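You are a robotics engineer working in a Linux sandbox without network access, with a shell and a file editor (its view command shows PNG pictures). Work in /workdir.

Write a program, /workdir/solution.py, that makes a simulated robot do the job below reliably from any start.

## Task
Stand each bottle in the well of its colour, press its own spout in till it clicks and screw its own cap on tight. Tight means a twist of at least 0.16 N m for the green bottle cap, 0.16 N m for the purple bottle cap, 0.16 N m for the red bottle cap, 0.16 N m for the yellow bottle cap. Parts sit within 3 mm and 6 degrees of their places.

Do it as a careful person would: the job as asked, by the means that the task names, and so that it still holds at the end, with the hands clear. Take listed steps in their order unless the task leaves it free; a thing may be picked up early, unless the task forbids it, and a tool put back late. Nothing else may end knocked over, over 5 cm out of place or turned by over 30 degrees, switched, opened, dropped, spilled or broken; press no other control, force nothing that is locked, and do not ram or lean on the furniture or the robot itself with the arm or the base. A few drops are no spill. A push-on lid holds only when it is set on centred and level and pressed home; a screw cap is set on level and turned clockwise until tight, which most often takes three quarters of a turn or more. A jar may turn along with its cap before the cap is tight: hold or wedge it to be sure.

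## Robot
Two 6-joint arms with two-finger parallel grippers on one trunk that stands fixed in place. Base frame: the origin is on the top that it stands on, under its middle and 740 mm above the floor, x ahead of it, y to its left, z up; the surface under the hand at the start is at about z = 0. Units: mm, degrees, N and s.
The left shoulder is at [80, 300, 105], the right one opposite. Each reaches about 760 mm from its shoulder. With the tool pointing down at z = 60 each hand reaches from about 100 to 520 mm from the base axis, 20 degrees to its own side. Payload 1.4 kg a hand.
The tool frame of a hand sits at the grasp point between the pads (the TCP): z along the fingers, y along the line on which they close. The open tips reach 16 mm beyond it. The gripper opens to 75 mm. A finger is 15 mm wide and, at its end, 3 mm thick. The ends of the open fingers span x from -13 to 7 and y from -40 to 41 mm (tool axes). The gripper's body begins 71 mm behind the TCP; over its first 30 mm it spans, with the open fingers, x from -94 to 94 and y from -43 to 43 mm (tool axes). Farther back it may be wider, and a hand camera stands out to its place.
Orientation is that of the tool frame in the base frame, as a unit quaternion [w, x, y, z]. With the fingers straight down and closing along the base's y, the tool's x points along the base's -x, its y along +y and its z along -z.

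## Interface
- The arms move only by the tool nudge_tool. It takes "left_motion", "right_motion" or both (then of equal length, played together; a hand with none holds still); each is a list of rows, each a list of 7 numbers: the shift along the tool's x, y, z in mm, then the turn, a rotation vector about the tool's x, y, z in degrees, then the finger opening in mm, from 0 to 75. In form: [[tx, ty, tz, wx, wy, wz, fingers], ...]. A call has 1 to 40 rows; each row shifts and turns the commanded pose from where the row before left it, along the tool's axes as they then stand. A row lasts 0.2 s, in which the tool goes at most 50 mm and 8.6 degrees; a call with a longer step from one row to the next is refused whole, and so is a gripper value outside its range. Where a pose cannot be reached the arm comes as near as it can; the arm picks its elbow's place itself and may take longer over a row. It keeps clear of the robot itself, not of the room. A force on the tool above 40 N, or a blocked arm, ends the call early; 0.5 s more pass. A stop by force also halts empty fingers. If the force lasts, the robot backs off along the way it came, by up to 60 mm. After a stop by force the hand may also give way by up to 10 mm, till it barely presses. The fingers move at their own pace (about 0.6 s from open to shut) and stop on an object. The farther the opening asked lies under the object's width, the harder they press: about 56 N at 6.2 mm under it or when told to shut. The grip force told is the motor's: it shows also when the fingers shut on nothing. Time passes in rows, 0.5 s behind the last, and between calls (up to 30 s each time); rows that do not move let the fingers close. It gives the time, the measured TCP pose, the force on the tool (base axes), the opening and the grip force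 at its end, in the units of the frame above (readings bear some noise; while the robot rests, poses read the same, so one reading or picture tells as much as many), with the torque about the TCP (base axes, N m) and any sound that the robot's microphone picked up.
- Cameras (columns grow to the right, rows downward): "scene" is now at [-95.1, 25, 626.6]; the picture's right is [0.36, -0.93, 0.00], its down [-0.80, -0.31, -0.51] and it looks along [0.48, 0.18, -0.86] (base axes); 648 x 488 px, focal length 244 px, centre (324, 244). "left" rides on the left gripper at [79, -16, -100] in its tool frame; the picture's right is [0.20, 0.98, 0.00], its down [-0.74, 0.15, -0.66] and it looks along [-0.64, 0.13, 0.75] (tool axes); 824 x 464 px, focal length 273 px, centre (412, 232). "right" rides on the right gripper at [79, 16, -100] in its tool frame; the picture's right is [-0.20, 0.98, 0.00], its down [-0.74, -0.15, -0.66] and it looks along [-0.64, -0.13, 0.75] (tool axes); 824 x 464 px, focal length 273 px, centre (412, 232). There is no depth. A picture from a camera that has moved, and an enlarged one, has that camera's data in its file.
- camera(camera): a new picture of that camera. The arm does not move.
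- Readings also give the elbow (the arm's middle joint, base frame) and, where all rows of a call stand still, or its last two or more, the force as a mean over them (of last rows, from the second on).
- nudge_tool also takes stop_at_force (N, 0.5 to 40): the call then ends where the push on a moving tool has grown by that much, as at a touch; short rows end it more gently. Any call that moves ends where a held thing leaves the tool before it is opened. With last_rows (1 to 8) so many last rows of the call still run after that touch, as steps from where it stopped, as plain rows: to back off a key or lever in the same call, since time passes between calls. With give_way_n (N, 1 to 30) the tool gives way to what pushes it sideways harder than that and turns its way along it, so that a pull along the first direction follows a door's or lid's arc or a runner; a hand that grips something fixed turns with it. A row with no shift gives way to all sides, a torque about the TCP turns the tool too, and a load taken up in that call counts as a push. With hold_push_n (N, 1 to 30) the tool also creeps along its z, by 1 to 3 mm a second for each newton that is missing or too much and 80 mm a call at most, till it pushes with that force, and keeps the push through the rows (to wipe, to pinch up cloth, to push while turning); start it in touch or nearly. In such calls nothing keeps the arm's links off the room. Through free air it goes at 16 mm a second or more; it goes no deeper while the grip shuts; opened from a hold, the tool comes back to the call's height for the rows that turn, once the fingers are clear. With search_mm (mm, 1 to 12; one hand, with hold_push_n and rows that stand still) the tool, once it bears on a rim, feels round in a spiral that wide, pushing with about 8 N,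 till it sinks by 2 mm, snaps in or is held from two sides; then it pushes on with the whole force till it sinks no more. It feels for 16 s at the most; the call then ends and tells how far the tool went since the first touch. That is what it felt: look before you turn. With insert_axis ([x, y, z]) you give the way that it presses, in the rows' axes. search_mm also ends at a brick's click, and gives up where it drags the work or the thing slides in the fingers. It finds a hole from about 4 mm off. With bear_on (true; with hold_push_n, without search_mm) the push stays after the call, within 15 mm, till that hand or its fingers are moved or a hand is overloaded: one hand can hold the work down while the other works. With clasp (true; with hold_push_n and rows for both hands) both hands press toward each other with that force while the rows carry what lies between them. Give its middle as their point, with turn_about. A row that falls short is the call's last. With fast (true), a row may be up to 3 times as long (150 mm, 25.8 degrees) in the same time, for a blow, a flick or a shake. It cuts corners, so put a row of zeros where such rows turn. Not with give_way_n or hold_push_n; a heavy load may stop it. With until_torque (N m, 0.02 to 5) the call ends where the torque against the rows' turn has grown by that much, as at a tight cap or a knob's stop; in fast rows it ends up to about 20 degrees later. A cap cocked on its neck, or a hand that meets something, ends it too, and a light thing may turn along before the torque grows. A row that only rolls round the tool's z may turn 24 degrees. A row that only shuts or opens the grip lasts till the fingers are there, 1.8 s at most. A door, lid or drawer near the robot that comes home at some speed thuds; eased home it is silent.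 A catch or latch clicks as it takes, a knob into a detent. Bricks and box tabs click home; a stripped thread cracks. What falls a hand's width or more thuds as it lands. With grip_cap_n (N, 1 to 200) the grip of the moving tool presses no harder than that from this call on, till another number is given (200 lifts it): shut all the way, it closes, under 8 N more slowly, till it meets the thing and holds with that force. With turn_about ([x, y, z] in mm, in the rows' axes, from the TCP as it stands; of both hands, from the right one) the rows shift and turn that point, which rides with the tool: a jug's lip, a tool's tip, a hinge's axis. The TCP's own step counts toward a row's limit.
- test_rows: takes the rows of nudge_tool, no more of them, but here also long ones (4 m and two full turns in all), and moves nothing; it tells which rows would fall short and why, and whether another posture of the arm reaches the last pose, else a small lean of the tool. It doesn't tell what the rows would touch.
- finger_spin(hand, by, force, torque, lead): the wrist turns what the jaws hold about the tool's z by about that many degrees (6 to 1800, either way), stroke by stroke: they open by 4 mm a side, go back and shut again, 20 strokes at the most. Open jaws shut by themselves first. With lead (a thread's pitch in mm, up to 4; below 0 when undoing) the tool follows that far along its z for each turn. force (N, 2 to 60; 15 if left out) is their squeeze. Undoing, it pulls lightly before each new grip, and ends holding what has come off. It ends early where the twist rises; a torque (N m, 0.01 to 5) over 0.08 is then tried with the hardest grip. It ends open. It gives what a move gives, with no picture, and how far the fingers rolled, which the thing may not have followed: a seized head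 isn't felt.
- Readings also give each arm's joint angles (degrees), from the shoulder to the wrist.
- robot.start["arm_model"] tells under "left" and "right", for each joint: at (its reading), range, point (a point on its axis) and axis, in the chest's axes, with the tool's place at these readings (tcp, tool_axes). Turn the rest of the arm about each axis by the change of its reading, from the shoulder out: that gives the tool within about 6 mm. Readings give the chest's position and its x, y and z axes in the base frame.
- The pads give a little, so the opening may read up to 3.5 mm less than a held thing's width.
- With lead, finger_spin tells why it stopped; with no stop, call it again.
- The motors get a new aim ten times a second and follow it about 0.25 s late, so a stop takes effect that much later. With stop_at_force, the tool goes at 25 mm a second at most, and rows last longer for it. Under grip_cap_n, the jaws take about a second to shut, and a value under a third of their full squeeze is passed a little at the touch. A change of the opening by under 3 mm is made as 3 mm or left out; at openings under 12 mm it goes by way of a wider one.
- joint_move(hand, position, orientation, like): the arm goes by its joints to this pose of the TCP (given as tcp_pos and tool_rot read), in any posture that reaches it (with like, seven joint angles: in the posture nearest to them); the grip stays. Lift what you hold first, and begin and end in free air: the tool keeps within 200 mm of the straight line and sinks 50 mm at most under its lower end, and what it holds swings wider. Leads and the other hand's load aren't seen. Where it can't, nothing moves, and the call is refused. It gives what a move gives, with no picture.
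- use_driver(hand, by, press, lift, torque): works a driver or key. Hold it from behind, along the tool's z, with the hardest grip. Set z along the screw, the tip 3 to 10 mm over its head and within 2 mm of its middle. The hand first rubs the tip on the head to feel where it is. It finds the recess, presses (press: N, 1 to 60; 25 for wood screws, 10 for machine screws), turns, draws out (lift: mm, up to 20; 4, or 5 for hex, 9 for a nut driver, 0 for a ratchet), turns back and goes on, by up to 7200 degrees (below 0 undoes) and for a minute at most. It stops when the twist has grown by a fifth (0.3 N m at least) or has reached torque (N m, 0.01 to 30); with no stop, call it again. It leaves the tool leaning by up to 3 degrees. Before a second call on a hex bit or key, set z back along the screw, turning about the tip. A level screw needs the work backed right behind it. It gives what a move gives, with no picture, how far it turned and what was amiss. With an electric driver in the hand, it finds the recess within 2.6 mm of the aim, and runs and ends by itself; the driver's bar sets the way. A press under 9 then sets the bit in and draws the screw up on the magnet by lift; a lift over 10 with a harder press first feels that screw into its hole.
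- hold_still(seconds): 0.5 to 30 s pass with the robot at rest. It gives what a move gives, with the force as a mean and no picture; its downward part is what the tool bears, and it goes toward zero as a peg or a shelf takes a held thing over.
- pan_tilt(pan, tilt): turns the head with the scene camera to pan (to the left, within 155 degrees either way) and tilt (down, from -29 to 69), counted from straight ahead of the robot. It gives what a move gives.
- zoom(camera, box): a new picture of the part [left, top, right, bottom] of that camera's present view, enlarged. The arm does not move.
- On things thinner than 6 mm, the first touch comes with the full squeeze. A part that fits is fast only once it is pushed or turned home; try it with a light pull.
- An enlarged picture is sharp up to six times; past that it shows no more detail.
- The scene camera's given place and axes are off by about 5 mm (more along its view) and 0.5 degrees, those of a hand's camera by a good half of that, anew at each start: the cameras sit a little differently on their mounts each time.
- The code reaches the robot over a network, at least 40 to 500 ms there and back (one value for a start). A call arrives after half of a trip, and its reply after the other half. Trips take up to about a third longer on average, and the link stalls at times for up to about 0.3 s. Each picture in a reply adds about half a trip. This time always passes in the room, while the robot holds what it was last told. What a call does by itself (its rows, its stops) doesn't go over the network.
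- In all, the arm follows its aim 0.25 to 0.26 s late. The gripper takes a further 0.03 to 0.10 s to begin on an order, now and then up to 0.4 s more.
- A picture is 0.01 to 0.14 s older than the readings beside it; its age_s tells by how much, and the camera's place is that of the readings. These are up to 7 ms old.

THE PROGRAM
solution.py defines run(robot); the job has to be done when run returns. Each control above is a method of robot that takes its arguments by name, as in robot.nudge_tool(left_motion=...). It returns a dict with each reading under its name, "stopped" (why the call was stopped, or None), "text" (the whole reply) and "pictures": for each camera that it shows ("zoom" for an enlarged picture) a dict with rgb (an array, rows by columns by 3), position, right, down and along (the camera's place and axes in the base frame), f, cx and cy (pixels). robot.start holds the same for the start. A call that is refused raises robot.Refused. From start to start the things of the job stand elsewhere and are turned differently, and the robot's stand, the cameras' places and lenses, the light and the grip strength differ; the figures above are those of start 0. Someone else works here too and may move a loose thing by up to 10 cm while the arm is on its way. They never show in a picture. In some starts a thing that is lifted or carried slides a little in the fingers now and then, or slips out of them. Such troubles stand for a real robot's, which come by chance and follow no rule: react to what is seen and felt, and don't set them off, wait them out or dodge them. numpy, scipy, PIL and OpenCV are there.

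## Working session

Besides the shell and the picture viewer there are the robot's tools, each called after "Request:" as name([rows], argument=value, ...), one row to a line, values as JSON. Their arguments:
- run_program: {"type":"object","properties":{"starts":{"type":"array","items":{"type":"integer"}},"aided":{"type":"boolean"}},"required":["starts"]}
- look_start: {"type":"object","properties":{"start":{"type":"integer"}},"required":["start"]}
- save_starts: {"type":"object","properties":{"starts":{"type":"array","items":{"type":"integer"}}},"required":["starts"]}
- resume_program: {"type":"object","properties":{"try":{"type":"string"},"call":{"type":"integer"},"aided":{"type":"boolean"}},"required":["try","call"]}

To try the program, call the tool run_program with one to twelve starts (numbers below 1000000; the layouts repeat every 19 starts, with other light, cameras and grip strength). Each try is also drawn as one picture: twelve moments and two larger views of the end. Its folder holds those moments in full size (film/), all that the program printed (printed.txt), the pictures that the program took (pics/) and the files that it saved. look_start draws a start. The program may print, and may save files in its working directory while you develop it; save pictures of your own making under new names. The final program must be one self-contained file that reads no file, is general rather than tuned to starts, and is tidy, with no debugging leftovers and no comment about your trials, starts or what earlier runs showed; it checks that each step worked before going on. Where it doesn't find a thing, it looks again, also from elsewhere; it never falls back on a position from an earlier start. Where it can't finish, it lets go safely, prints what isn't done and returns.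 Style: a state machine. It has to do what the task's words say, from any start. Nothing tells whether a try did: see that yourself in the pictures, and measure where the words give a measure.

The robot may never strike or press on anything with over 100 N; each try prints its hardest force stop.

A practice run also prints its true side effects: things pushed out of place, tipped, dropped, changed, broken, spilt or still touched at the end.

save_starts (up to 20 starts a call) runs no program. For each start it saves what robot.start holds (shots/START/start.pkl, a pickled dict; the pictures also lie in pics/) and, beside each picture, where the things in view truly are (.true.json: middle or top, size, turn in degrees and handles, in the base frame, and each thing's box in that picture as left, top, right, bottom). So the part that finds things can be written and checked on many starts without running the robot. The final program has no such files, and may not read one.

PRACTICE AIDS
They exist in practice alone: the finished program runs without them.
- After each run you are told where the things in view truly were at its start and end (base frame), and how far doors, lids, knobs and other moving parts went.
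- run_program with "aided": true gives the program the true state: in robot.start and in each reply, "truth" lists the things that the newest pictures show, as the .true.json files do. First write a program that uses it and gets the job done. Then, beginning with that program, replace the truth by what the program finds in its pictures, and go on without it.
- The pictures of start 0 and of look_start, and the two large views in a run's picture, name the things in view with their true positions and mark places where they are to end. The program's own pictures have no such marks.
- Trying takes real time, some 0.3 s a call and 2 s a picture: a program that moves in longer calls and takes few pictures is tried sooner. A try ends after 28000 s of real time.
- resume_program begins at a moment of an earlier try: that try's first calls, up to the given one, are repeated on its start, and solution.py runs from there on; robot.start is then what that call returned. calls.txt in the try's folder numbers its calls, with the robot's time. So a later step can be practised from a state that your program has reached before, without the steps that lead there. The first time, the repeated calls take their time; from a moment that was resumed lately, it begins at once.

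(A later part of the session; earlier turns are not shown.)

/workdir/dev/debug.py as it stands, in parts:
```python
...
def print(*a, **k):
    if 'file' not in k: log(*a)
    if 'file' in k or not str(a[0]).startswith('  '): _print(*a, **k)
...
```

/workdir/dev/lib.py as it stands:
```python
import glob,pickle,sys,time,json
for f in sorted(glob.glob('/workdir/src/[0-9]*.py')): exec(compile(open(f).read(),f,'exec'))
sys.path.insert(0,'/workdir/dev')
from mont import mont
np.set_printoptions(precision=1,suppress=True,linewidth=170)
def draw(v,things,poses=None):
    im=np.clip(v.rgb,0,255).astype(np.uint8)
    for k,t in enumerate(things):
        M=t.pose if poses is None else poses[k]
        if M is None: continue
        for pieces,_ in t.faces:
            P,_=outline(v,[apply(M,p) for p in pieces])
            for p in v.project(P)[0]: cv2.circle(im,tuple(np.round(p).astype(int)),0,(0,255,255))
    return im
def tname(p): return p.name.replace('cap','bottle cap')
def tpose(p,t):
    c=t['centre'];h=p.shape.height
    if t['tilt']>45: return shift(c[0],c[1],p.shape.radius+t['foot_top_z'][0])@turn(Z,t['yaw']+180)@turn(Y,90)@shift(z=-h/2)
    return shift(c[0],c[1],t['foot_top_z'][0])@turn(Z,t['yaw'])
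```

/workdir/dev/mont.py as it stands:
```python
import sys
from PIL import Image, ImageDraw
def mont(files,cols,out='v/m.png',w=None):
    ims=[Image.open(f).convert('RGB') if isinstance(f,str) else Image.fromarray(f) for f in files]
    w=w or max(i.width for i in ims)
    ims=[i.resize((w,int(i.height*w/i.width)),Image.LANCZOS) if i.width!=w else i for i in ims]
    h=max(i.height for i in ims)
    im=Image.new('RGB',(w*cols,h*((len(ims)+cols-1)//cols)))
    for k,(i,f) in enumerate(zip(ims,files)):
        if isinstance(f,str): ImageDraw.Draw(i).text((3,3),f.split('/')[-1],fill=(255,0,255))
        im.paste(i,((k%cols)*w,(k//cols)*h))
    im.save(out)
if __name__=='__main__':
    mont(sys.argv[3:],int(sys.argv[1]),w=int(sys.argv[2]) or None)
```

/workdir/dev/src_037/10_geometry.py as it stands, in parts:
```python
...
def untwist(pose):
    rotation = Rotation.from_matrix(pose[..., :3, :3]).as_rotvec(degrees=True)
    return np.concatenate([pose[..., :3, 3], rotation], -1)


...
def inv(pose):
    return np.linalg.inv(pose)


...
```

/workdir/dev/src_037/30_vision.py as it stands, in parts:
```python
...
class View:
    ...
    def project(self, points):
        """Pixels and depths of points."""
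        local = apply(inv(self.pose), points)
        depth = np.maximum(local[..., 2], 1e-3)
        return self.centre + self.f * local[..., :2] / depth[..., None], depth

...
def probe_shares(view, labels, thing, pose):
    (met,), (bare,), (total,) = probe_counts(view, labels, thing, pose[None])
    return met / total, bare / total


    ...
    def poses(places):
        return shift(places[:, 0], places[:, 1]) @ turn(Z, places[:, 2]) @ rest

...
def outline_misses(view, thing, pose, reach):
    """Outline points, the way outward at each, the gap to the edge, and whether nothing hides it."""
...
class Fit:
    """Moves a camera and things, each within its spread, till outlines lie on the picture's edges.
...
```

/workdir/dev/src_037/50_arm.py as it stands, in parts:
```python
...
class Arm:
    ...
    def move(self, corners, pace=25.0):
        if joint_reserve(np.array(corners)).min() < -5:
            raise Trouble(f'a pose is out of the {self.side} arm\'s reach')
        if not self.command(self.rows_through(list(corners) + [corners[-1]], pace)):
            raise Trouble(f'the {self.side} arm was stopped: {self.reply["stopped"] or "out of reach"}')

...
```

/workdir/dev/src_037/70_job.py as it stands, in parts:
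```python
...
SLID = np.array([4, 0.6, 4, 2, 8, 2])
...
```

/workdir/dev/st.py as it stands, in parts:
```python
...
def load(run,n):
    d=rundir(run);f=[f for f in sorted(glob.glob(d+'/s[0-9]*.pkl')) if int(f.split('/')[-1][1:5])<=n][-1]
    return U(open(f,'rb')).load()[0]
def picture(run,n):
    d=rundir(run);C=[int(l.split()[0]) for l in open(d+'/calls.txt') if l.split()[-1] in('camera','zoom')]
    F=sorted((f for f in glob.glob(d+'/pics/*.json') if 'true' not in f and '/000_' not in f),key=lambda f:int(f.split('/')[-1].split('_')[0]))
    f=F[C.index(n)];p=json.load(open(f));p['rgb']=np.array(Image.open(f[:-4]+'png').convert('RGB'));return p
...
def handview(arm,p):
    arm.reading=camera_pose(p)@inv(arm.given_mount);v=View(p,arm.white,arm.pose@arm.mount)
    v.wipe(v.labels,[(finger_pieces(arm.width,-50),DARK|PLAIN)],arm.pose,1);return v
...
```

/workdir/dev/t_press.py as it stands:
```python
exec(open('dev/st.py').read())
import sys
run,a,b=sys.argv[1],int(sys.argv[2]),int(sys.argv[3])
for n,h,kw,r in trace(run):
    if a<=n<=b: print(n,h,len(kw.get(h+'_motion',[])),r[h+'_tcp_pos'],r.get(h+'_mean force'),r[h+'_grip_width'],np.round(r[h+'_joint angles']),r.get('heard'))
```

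View /workdir/v/m.png

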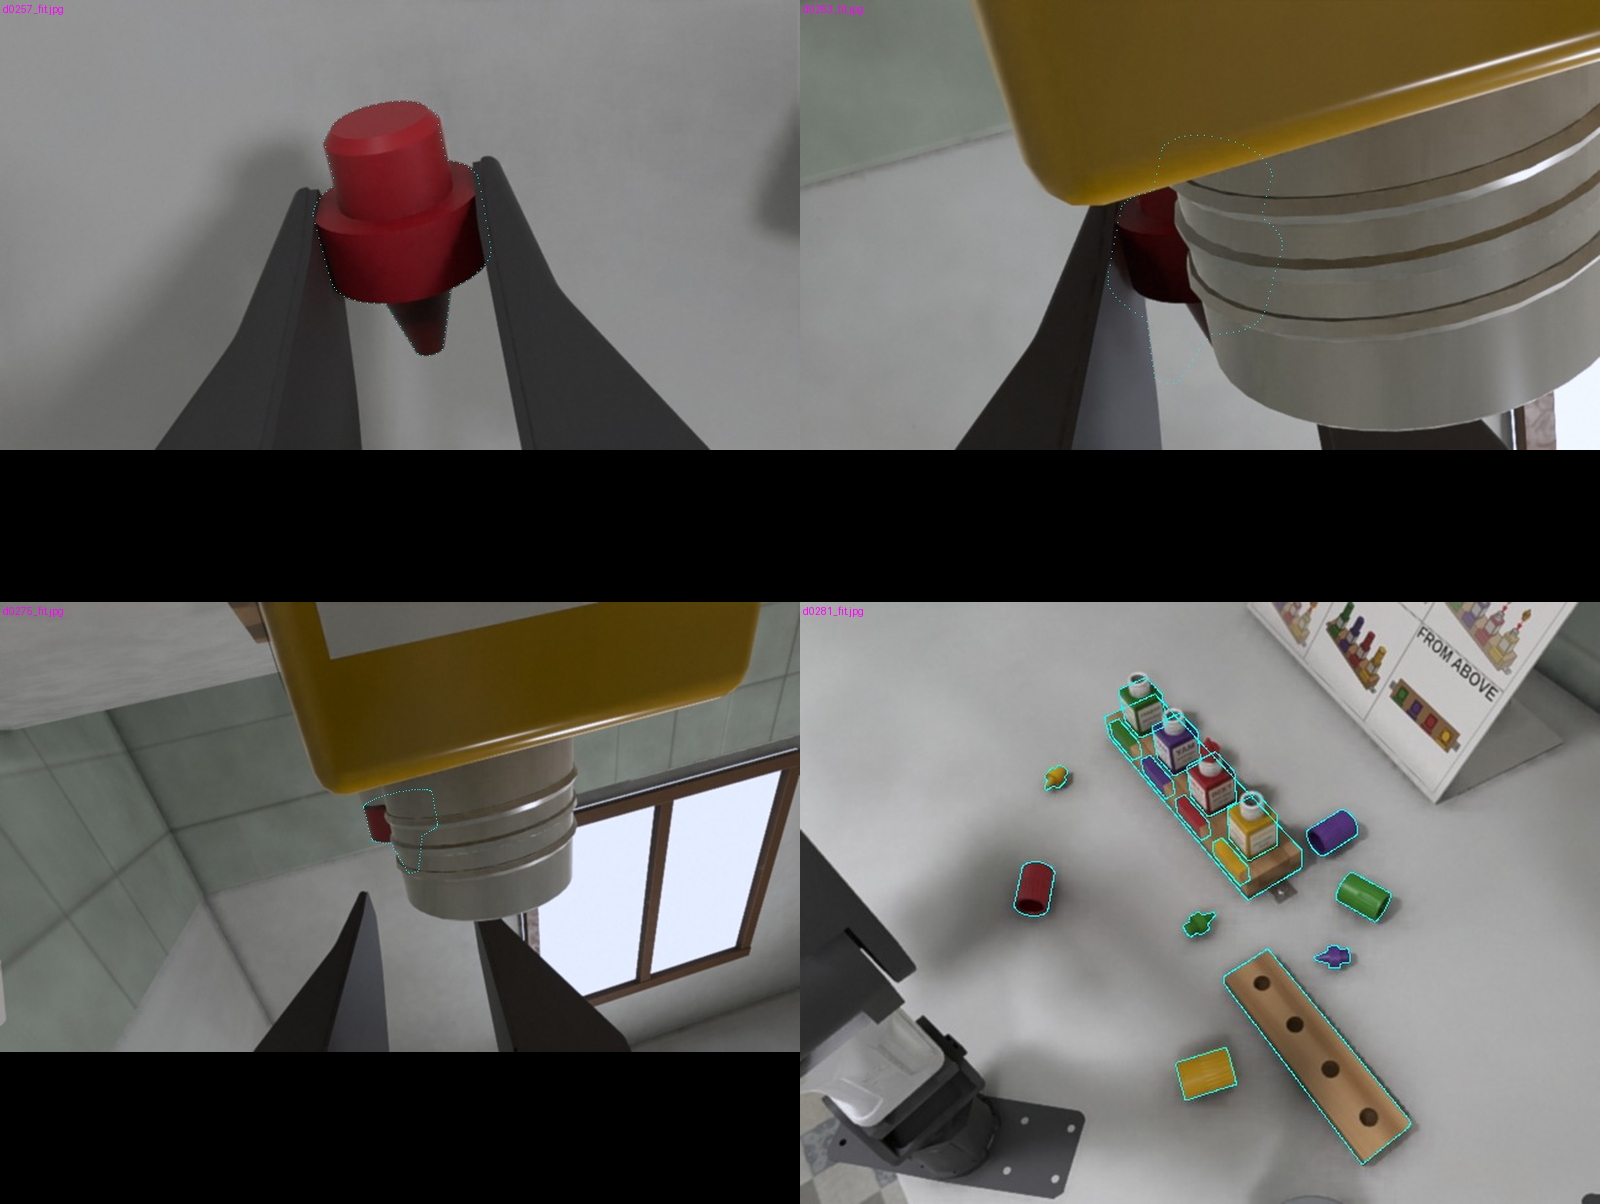

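```bash
cd /workdir && for s in 111 125 128; do echo "## $s"; n=$(grep -E "did not click|does not go in|not where it" runs/037_start$s/log.txt | head -1 | sed 's/^\[\([0-9]*\)\].*/\1/'); awk -F'[][]' -v n=$n '$2>=n-100 && $2<=n+25' runs/037_start$s/log.txt | awk -F'[][]' '!(/\] fit / && seen[$2]++>0)' | cut -c1-170 | tail -48; done
```

```text
## 111
[425] fit [ 1.1  0.5 -0.5  0.1 -0.1 -0. ] [0.4 0.5 0.3] rack:0.44 green bottle:0.31 purple bottle:0.72 green cap:0.84 red spout:0.93
[428] fit [-0.   0.3 -0.4 -0.  -0.1  0.1] [0.5 0.5 0.4] rack:0.92 red spout:0.92
[428] == grasp red spout left stage cost 6.0 w32 o46.0 pitch 75 t=0 cpu=59
[441] fit [ 0.  0.  0. -0.  0. -0.] [0. 0. 0.] red spout:0.66[ 0.  -0.2 -0.2]
[441] == carry t=0 cpu=59
[442] == lay_down t=630 cpu=61
[443] fit [-0.  0.  0. -0.  0. -0.] [0. 0. 0.] red spout:0.62[ 0.4 -0.1 -0.7]
[454] fit [-1.  -0.8 -1.3  0.2  0.1 -0.1] [0.4 0.3 0.4] rack:0.41 green bottle:0.43 purple bottle:0.00 yellow bottle:0.25 green cap:0.90 purple cap:0.89 red spout:0.94
[454] == choose t=0 cpu=62
[456] fit [-0.5 -0.3  0.4  0.   0.  -0. ] [0.9 0.8 0.6] rack:0.40 board:0.98 purple bottle:0.44 red bottle:0.37 yellow bottle:0.44 green cap:0.90 purple cap:0.90 red cap:
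[456] == approach red spout right  cost 4.8 w20.4 o34.4 pitch 60 t=0 cpu=62
[458] fit [ 0.3 -0.1  0.1  0.   0.3 -0. ] [1.1 1.1 0.7] board:0.82 purple cap:0.84 red spout:0.73
[461] fit [ 0.   0.   0.2  0.  -0.  -0. ] [1.1 1.1 0.7] purple cap:0.88 red spout:0.95
[461] == grasp red spout right  cost 4.9 w20.4 o34.4 pitch 60 t=0 cpu=62
[482] fit [ 0. -0. -0.  0. -0.  0.] [0. 0. 0.] red spout:0.66[-0.4  0.1  0.6]
[482] == carry t=0 cpu=63
[483] == fit t=688 cpu=63
[486] fit [ 1.   0.1  1.1 -0.3 -0.2 -0. ] [0.3 0.5 0.3] rack:0.28 green bottle:0.24 purple bottle:0.11 red bottle:0.49 yellow bottle:0.72
[487] fit [ 0.  0. -0. -0. -0. -0.] [0. 0. 0.] red spout:0.68[-0.2 -0.   0.4]
[489] fit [ 0.  -0.1  0.3 -0.2 -0.1 -0. ] [0.3 0.5 0.3] rack:0.24 red bottle:0.51 yellow bottle:0.81
[495]   in 0 -1.307357008610822 [0.6 2.7 6.4] [0.4, 1.9, 1.6]
[496]   wiggled [-0.6 -1.6 -0.2] [-1.8, -3.4, -1.1]
[497]   home [0.6 1.7 0.2] [0.4, 1.5, 0.7]
[501] fit [-1.1 -0.1  0.5 -0.1  0.1  0.2] [0.4 0.5 0.5] rack:0.32 red bottle:0.80
[501]   inspect red spout 0.67 0.33 0.84 0.6
[501] == press t=0 cpu=63
[506] fit [ 0.1  0.5 -0.1  0.  -0.1  0.2] [0.3 0.2 0.2] rack:0.73 green bottle:0.42 purple bottle:0.41 red bottle:0.72 yellow bottle:0.54 green cap:0.75 purple cap:0.93 r
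[507] fit [ 0.   0.1 -0.2  0.  -0.   0.1] [0.3 0.4 0.2] rack:0.74 green bottle:0.67 purple bottle:0.43 red bottle:0.91 yellow bottle:0.69 green cap:0.75
[507]   inspect red spout 0.97 0.03 0.72 2.9
[519]   press 34 [1.27, -0.01, 26.71] [-5.3  0.5 -6.4]
[520] SOUND heard snap
[522] fit [-0.1 -0.4 -0.2 -0.   0.  -0.1] [0.3 0.4 0.2] rack:0.75 green bottle:0.71 purple bottle:0.43 red bottle:0.90 yellow bottle:0.68 green cap:0.80
[522]   inspect red spout 0.97 0.03 0.8 2.1
[522] press: the red spout did not click
[522] == recover t=0 cpu=64
[525] fit [-0.2  0.1  0.2 -0.  -0.1 -0.1] [0.4 0.3 0.2] rack:0.62 green bottle:0.42 purple bottle:0.40 red bottle:0.57 yellow bottle:0.52 green cap:0.96 purple cap:0.90 r
[525] == choose t=0 cpu=65
[527] fit [-0.3 -0.2  0.5  0.   0.  -0. ] [0.9 0.8 0.6] rack:0.41 board:0.98 purple bottle:0.41 red bottle:0.36 yellow bottle:0.44 green cap:0.90 purple cap:0.92 red cap:
[527] == press t=0 cpu=65
[530] fit [0.2 0.2 0.  0.1 0.1 0.1] [0.3 0.3 0.2] rack:0.63 green bottle:0.42 purple bottle:0.43 red bottle:0.44 yellow bottle:0.71 green cap:0.60
[531] fit [-0.2  0.1 -0.2  0.  -0.1  0.1] [0.3 0.3 0.2] rack:0.76 green bottle:0.55 purple bottle:0.43 red bottle:0.53 yellow bottle:0.50 green cap:0.60
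[531]   inspect red spout 0.97 0.03 0.9 1.5
[542]   press 14 [1.42, 0.18, 12.48] [ 0.3  0.7 -1.6]
[545] fit [-0.3 -0.5 -0.3 -0.  -0.1 -0.1] [0.3 0.3 0.2] rack:0.77 green bottle:0.54 purple bottle:0.43 red bottle:0.54 yellow bottle:0.56 green cap:0.70
[545]   inspect red spout 1.0 0.0 0.9 1.1
[545] == choose t=0 cpu=66
[547] fit [-0.2 -0.2  0.6  0.   0.  -0. ] [0.9 0.8 0.6] rack:0.40 board:0.98 purple bottle:0.44 red bottle:0.39 yellow bottle:0.47 green cap:0.90 purple cap:0.93 red cap:
[547] == approach purple cap left  cost 5.5 w32 o46.0 pitch 70 t=0 cpu=67
## 125
[184] fit [ 0. -0. -0.  0.  0.  0.] [0. 0. 0.] purple bottle:0.78[-2.1  0.4  0.9]
[184] == carry t=0 cpu=33
[185] == fit t=365 cpu=34
[190] fit [-0.4 -0.   0.2  0.1  0.1  0.1] [0.5 0.3 0.4] rack:0.29 green bottle:0.60 red bottle:0.46 yellow bottle:0.34 red cap:0.86
[191] fit [ 0. -0. -0.  0.  0.  0.] [0. 0. 0.] purple bottle:0.44[-0.5  0.   0.9]
[196] fit [ 0.4 -0.2 -0.   0.  -0.1 -0. ] [0.3 0.2 0.2] rack:0.46 green bottle:0.86 red bottle:0.52 yellow bottle:0.38 red cap:0.90 purple spout:0.64
[202]   in 0 16.788622347503917 [ 1.2 -1.3 28.5] [1.3, 1.1, 3.1]
[203]   wiggled [ 0.5 -0.  28.7] [-0.3, -0.3, 0.8]
[209]   in -2.5 16.85906359523817 [ 1.3  1.5 28.1] [-0.1, 0.8, 4.4]
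[210]   wiggled [ 2.4  3.7 28.5] [0.5, -0.9, 2.2]
[216]   in 2.5 16.778875833987726 [ 2.2 -3.6 27.9] [-0.1, 1.3, 5.1]
[217]   wiggled [ 0.3 -5.9 28.1] [0.4, 0.1, 3.1]
[222] fit [-0.2 -0.1  0.2  0.   0.  -0. ] [0.4 0.2 0.3] rack:0.43 green bottle:0.92 red bottle:0.53 yellow bottle:0.38 red cap:0.94 purple spout:0.59
[223] fit [-0.  0.  0.  0.  0.  0.] [0. 0. 0.] purple bottle:0.59[ 0.1 -0.3 -0.9]
[228] fit [ 0.4  0.5  0.1  0.  -0.1  0. ] [0.3 0.2 0.2] rack:0.43 green bottle:0.95 red bottle:0.52 yellow bottle:0.36 red cap:0.89 purple spout:0.67
[234]   in 0 17.089903330557192 [ 0.9 -0.6 28.3] [0.3, 1.1, 5.9]
[235]   wiggled [ 0.5 -2.4 28.7] [-0.6, -0.2, 3.2]
[241]   in -4.5 16.845221049420587 [-1.8  3.8 27.9] [0.4, 0.8, 5.2]
[242]   wiggled [-0.1  6.3 28.6] [-0.6, -0.2, 3.9]
[248]   in 4.5 17.023239195282116 [ 2.8 -5.5 27.9] [-1.0, 1.3, 5.6]
[249]   wiggled [ 1.8 -9.1 28.2] [-0.8, 0.5, 3.4]
[254] fit [-0.2 -0.8  0.  -0.  -0.1 -0.1] [0.4 0.2 0.3] rack:0.46 green bottle:1.00 red bottle:0.59 yellow bottle:0.38 red cap:0.95 purple spout:0.60
[255] fit [-0.  0.  0. -0.  0.  0.] [0. 0. 0.] purple bottle:0.59[-0.  -0.2 -0.3]
[260] fit [ 0.2 -0.3  0.4 -0.  -0.1 -0. ] [0.3 0.2 0.2] rack:0.44 green bottle:0.90 red bottle:0.49 yellow bottle:0.36 red cap:0.89 purple spout:0.51
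[266]   in -1.5 17.07282508960283 [-0.1  0.3 28.1] [-0.3, 1.2, 5.4]
[267]   wiggled [ 2.3  0.7 28.5] [-0.7, -0.6, 3.8]
[273]   in 1.5 17.114899940951105 [ 2.  -2.8 28.6] [1.3, 1.1, 6.1]
[274]   wiggled [ 1.  -4.3 28.5] [0.0, 0.5, 3.7]
[280]   in -6.5 17.09406407368523 [-2.4  5.6 28. ] [-0.3, 0.7, 5.6]
[281]   wiggled [-1.1  8.1 28.4] [-0.1, 0.0, 3.6]
[281] fit: the purple bottle does not go in
[281] == recover t=536 cpu=36
[282] == carry t=538 cpu=36
[283] == lay_down t=546 cpu=38
[284] fit [-0. -0.  0.  0. -0.  0.] [0. 0. 0.] purple bottle:0.52[ 1.  -0.  -1.5]
[293] fit [ 0.3  0.1  0.7  0.1 -0.2  0. ] [0.8 0.9 0.5] purple bottle:0.86
[293] == choose t=0 cpu=38
[295] fit [-0.1  0.2  1.5 -0.1  0.   0. ] [0.8 0.8 0.8] rack:0.42 board:0.52 green bottle:0.38 red bottle:0.42 yellow bottle:0.47 green cap:0.94 purple cap:0.96 red cap:0
[295] changed purple bottle [504.3 466.3  44. ] [477.3 458.5  44. ] dot 1.0 ev 0.00
[295] == approach purple bottle left  cost 2.2 w36 o50.0 pitch 70 t=0 cpu=39
[298] fit [ 0.  0.  0. -0. -0. -0.] [0.9 1.  0.7] purple bottle:0.80
[301] fit [ 0.  -0.   0.1 -0.  -0.   0. ] [0.9 1.  0.7] purple bottle:0.94
[301] == grasp purple bottle left  cost 2.3 w36 o50.0 pitch 70 t=0 cpu=40
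## 128
[662]   twist 300 150 0.02 30.2 False
[666]   twist 450 149 0.04 30.2 False
[670]   twist 600 150 0.05 30.2 False
[674]   twist 750 149 0.06 30.2 False
[678]   twist 900 150 0.04 30.2 False
[682]   twist 1050 150 0.06 30.5 False
[686] STOP stopped in row 6 (right hand): the torque grew by the amount asked; the commanded pose is now the measured one []
[686]   twist 1200 27 0.06 30.8 True
[690]   step 5 0.24
[691]   step 10 0.27
[692]   step 15 0.29
[692]   twist 1350 13 0.06 30.8 True
[695] fit [-0.2 -0.1 -0.3  0.  -0.  -0.1] [0.5 0.5 0.5] rack:0.71 green bottle:0.29 purple bottle:0.32
[695]   inspect green cap 1.0 0.0 0.62 -0.3
[695] == choose t=0 cpu=75
[698] fit [-0.1 -0.1  0.   0.  -0.  -0. ] [0.7 0.7 0.7] rack:0.67 board:0.70 green bottle:0.30 purple bottle:0.31 red bottle:0.42 yellow bottle:0.44 red cap:0.81 yellow c
[698] == approach red cap right stage cost 8.6 w44 o58.0 pitch 40 t=0 cpu=88
[701] fit [-0.  -0.  -0.1 -0.   0.  -0. ] [0.8 1.  0.5] red cap:0.92
[704] fit [-0. -0.  0. -0. -0. -0.] [0.8 1.  0.5] red cap:0.87
[704] == grasp red cap right stage cost 5.0 w44 o58.0 pitch 40 t=0 cpu=89
[720] fit [ 0. -0. -0.  0. -0.  0.] [0. 0. 0.] red cap:0.50[-0.6  0.3  2.4]
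[720] == carry t=0 cpu=89
[721] == lay_down t=1322 cpu=94
[722] fit [-0.  0. -0. -0. -0.  0.] [0. 0. 0.] red cap:0.56[ 1.7 -0.1  2.4]
[731] fit [ 0.2  0.6 -0.3  0.1 -0.1 -0. ] [0.3 0.5 0.4] rack:0.33 board:0.80 green bottle:0.73 red cap:0.93
[731] == choose t=0 cpu=95
[733] fit [-0.  -0.1  0.5 -0.   0.   0. ] [0.7 0.8 0.8] rack:0.52 board:0.67 green bottle:0.25 purple bottle:0.34 red bottle:0.42 yellow bottle:0.40 red cap:0.95 yellow c
[733] == approach red cap right  cost 2.4 w32 o46.0 pitch 60 t=0 cpu=96
[736] fit [-0.2  0.3  0.1 -0.1  0.2  0. ] [0.3 0.4 0.4] rack:0.60 green bottle:0.35 purple bottle:0.32 red bottle:0.44 red cap:0.90
[739] fit [-0.  -0.  -0.2  0.  -0.  -0. ] [0.7 0.8 0.4] red cap:0.91
[739] == grasp red cap right  cost 2.5 w32 o46.0 pitch 60 t=0 cpu=97
[748] fit [-0.  0. -0. -0. -0. -0.] [0. 0. 0.] red cap:0.58[ 0.9 -0.   0.5]
[748] == carry t=0 cpu=97
[749] == fit t=1369 cpu=98
[751] fit [-0.3  0.9  0.3  0.1  0.2  0. ] [0.5 0.5 0.5] rack:0.31 red bottle:0.79 yellow bottle:0.48 yellow cap:0.88
[752] fit [-0. -0. -0.  0. -0.  0.] [0. 0. 0.] red cap:0.18[0.4 0.9 0.2]
[752] fit: the right hand is not where it should be
[752] == recover t=0 cpu=98
[753] == carry t=1373 cpu=98
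[754] == lay_down t=1383 cpu=103
[755] fit [ 0.  0. -0. -0.  0. -0.] [0. 0. 0.] red cap:0.51[-0.2 -0.6  0.7]
[767] fit [-0.  -0.  -0.6 -0.   0.   0. ] [0.8 0.7 0.4] red cap:0.95
[767] == choose t=0 cpu=104
[770] fit [-0.  -0.2  0.5  0.   0.   0. ] [0.7 0.8 0.8] rack:0.59 board:0.67 green bottle:0.29 purple bottle:0.32 red bottle:0.47 yellow bottle:0.45 red cap:0.92 yellow c
[770] == approach red cap right  cost 2.4 w32 o46.0 pitch 40 t=0 cpu=105
[774] fit [-0.  -0.  -0.1 -0.   0.   0. ] [0.8 0.8 0.5] red cap:0.89
[777] fit [-0.  -0.1 -0.3 -0.   0.   0. ] [0.9 0.8 0.5] red cap:0.95
[777] == grasp red cap right  cost 2.8 w32 o46.0 pitch 40 t=0 cpu=106
```

```bash
cd /workdir && grep -E "^\[(16[0-9]|17[0-9]|184|191|223|284)\]" runs/037_start125/log.txt | cut -c1-130 | awk -F'[][]' '!(/\] fit / && seen[$2]++>4)'; python dev/mont.py 2 800 runs/037_start125/d0184_fit.jpg runs/037_start125/d0191_fit.jpg runs/037_start125/d0196_fit.jpg runs/037_start125/d0293_fit.jpg; python dev/t_press.py 037_start111 507 522 | cut -c1-150
```

```text
[163] fit [-0.3 -0.6 -0.3  0.  -0.  -0. ] [0.3 0.3 0.2] rack:0.86 green bottle:0.86 purple bottle:0.73 purple cap:0.51
[163] fit [-0.  0.  0. -0.  0. -0.] [0. 0. 0.] green bottle:0.93
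[163]   inspect green bottle 0.95 0.0 0.93 -0.6
[163] == choose t=0 cpu=31
[165] fit [ 0.2  0.2  1.4 -0.   0.1  0. ] [0.8 0.8 0.8] rack:0.42 board:0.53 green bottle:0.33 purple bottle:0.56 red bottle:0.38 
[165] == approach purple bottle left  cost 7.1 w21.5 o35.5 pitch 20 t=0 cpu=32
[168] fit [ 0.1 -0.2  0.5 -0.  -0.1  0. ] [0.8 0.9 0.6] purple bottle:0.52
[171] fit [-0.   0.  -0.1  0.   0.  -0. ] [0.8 0.9 0.5] purple bottle:0.60
[171] == grasp purple bottle left  cost 7.3 w21.5 o35.5 pitch 20 t=0 cpu=33
[184] fit [ 0. -0. -0.  0.  0.  0.] [0. 0. 0.] purple bottle:0.78[-2.1  0.4  0.9]
[184] fit [ 0. -0. -0.  0.  0.  0.] [0. 0. 0.] purple bottle:0.76[-2.   0.4  1. ]
[184] fit [-0. -0. -0.  0. -0.  0.] [0. 0. 0.] purple bottle:0.57[2.7 0.4 1.8]
[184] fit [-0. -0. -0.  0. -0.  0.] [0. 0. 0.] purple bottle:0.77[4.5 0.4 3.3]
[184] == carry t=0 cpu=33
[191] fit [ 0. -0. -0.  0.  0.  0.] [0. 0. 0.] purple bottle:0.44[-0.5  0.   0.9]
[191] fit [ 0. -0. -0.  0.  0.  0.] [0. 0. 0.] purple bottle:0.45[-0.6  0.   1.2]
[191] fit [-0. -0. -0.  0. -0.  0.] [0. 0. 0.] purple bottle:0.42[ 5.6  0.3 -0.9]
[191] fit [ 0. -0. -0.  0.  0.  0.] [0. 0. 0.] purple bottle:0.28[-1.8 -0.   0.8]
[191] fit [-0.  0.  0. -0. -0. -0.] [0. 0. 0.] purple bottle:0.25[19.6 -2.6 -8.5]
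[223] fit [-0.  0.  0.  0.  0.  0.] [0. 0. 0.] purple bottle:0.59[ 0.1 -0.3 -0.9]
[223] fit [-0.  0.  0. -0.  0. -0.] [0. 0. 0.] purple bottle:0.59[-0.  -0.4 -0.4]
[223] fit [ 0.  0.  0. -0.  0. -0.] [0. 0. 0.] purple bottle:0.55[-1.9 -0.4  0.5]
[223] fit [-0. -0. -0.  0. -0.  0.] [0. 0. 0.] purple bottle:0.59[ 5.7 -0.4  3.5]
[284] fit [-0. -0.  0.  0. -0.  0.] [0. 0. 0.] purple bottle:0.52[ 1.  -0.  -1.5]
[284] fit [-0. -0.  0.  0. -0.  0.] [0. 0. 0.] purple bottle:0.52[ 1.5  0.  -2.4]
[284] fit [ 0. -0.  0.  0.  0.  0.] [0. 0. 0.] purple bottle:0.48[-0.8 -0.  -2.9]
[284] fit [-0. -0. -0.  0. -0.  0.] [0. 0. 0.] purple bottle:0.53[7.4 0.  1.1]
508 left 2 [288.7, 312.4, 139.9] None 12.8 [ -5. -10.   0. 110.  69.  86.  -5.] None
509 left 2 [287.8, 312.0, 140.1] None 12.8 [ -5. -11.   0. 110.  69.  86.  -6.] None
510 left 2 [287.9, 311.7, 140.0] None 12.8 [ -5. -11.   0. 110.  69.  86.  -6.] None
511 left 2 [288.0, 311.7, 139.3] None 12.8 [ -5. -10.   0. 110.  69.  86.  -6.] None
512 left 2 [288.0, 310.9, 139.2] None 12.8 [ -5. -10.   0. 110.  69.  86.  -5.] None
513 left 3 [287.7, 310.8, 128.1] None 12.8 [ -5. -10.   0. 113.  67.  86.  -5.] None
514 left 3 [287.2, 310.5, 124.2] None 12.8 [ -5. -11.   0. 114.  66.  86.  -5.] None
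515 left 4 [284.7, 311.7, 122.3] [-0.95, -0.47, 10.45] 13.0 [ -5. -10.   0. 114.  66.  86.  -5.] None
516 left 3 [284.6, 311.8, 121.9] [0.47, -0.01, 15.95] 13.0 [ -5. -11.   0. 114.  66.  86.  -5.] None
517 left 3 [284.3, 312.0, 121.6] [0.61, 0.16, 19.89] 13.0 [ -5. -11.   0. 114.  66.  86.  -5.] None
518 left 3 [283.9, 311.9, 118.7] [0.54, -0.1, 23.08] 13.0 [ -5. -10.   0. 114.  66.  86.  -5.] None
519 left 3 [282.7, 311.5, 117.1] [1.27, -0.01, 26.71] 13.0 [ -5. -10.   0. 115.  66.  86.  -5.] None
520 left 3 [286.3, 311.6, 123.0] None 12.8 [ -5. -11.   0. 114.  66.  86.  -5.] snap
521 left 7 [285.3, 311.7, 158.3] None 12.8 [ -5. -10.   0. 106.  74.  86.  -5.] None
```

View /workdir/v/m.png

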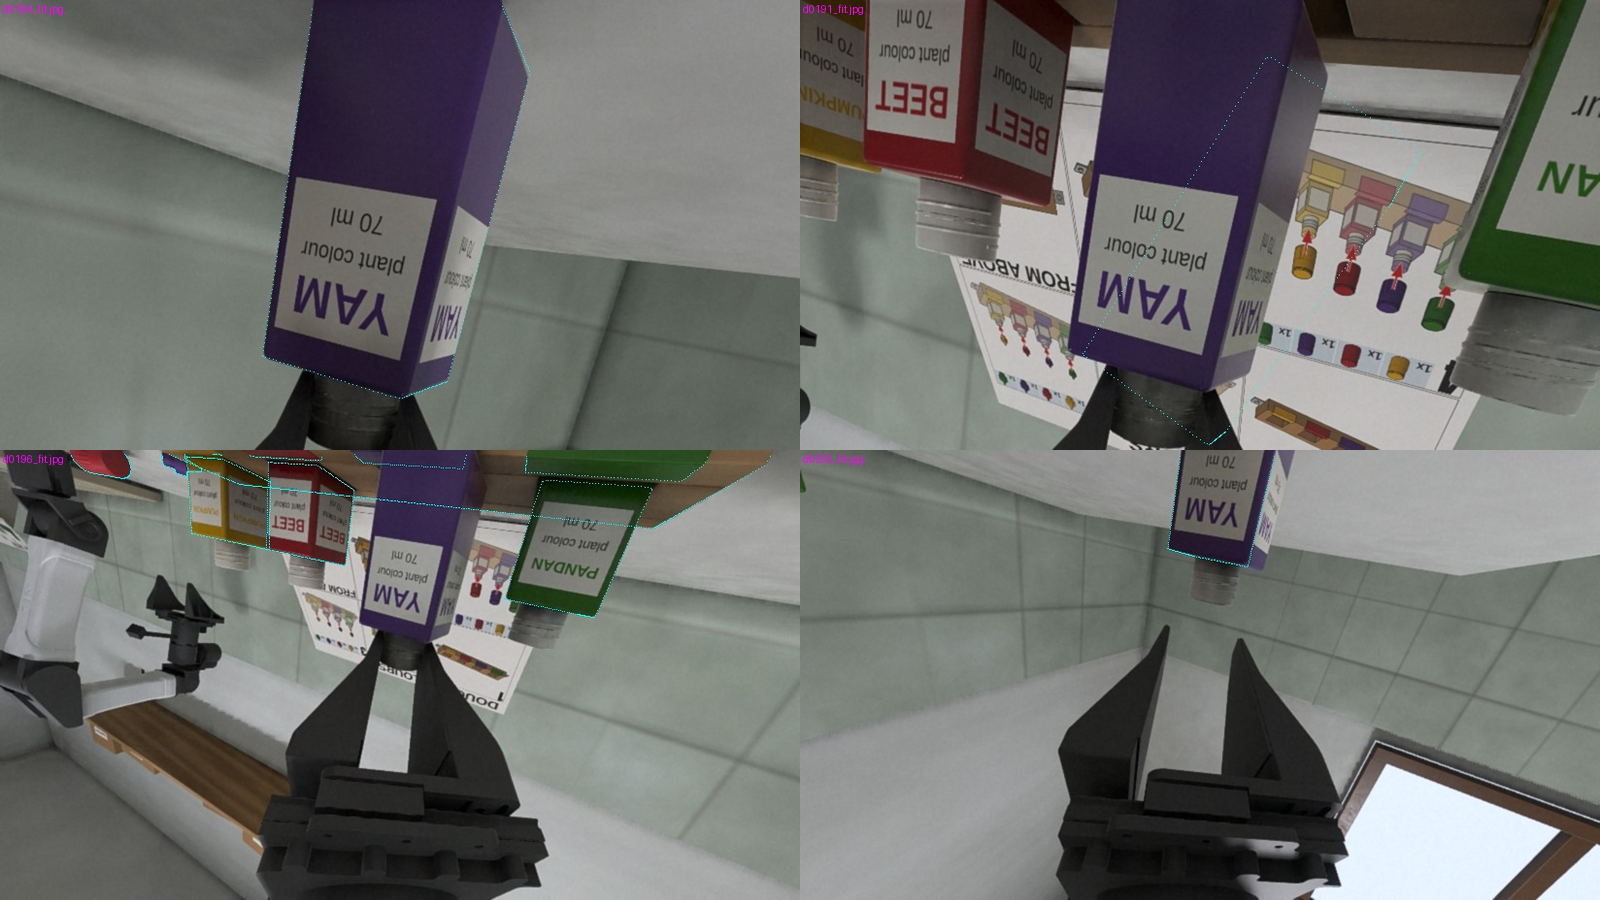

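```bash
cd /workdir && grep -E "^\[191\]" runs/037_start125/log.txt | sed 's/.*purple bottle://' | sort -rn | head -5; cat > dev/t_feel3.py <<'EOF'
exec(open('dev/st.py').read())
run='037_start125'
j=load(run,185);a=j.move.arm;p=j.move.part;h0=p.held.copy()
j2=load(run,281);h1=j2.move.part.held
print(untwist(inv(h0)@h1))
pic=picture(run,191);v=handview(a,pic);v.pose=a.mount
ims=[]
for H in (h0,h1):
    f=Fit(v,[(p,H,SLID)],reaches=(5,3,2,1,.6));print(f.agreement,probe_shares(v,v.labels,p,f.poses[0]))
    im=np.clip(v.rgb,0,255).astype(np.uint8);im[v.labels==p.bits]=(90,0,160)
    pts,ways,gap,ins=outline_misses(v,p,f.poses[0],.6)
    for q,g in zip(v.project(pts)[0],gap): cv2.circle(im,tuple(np.round(q).astype(int)),1,(0,255,0) if abs(g)<.7 else (255,0,0))
    ims.append(im)
Image.fromarray(np.hstack(ims)).save('v/m.png')
EOF
python dev/t_feel3.py
```

```text
0.57[-2.3 -1.5 -3.6]
0.57[ 20.3  -1.8 -15.6]
0.57[ 1.5 -1.7  3.5]
0.51[ 4.4 -1.8 10.9]
0.46[ 12.6  -1.5 -10.7]
[15.7 23.   5.5  0.7 -0.8 -2.5]
[np.float64(0.45297898750967297)] (np.float64(0.9141797066313304), np.float64(0.0750926937430004))
[np.float64(0.5743451644380398)] (np.float64(0.8419130335063826), np.float64(0.14734518562311996))
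```

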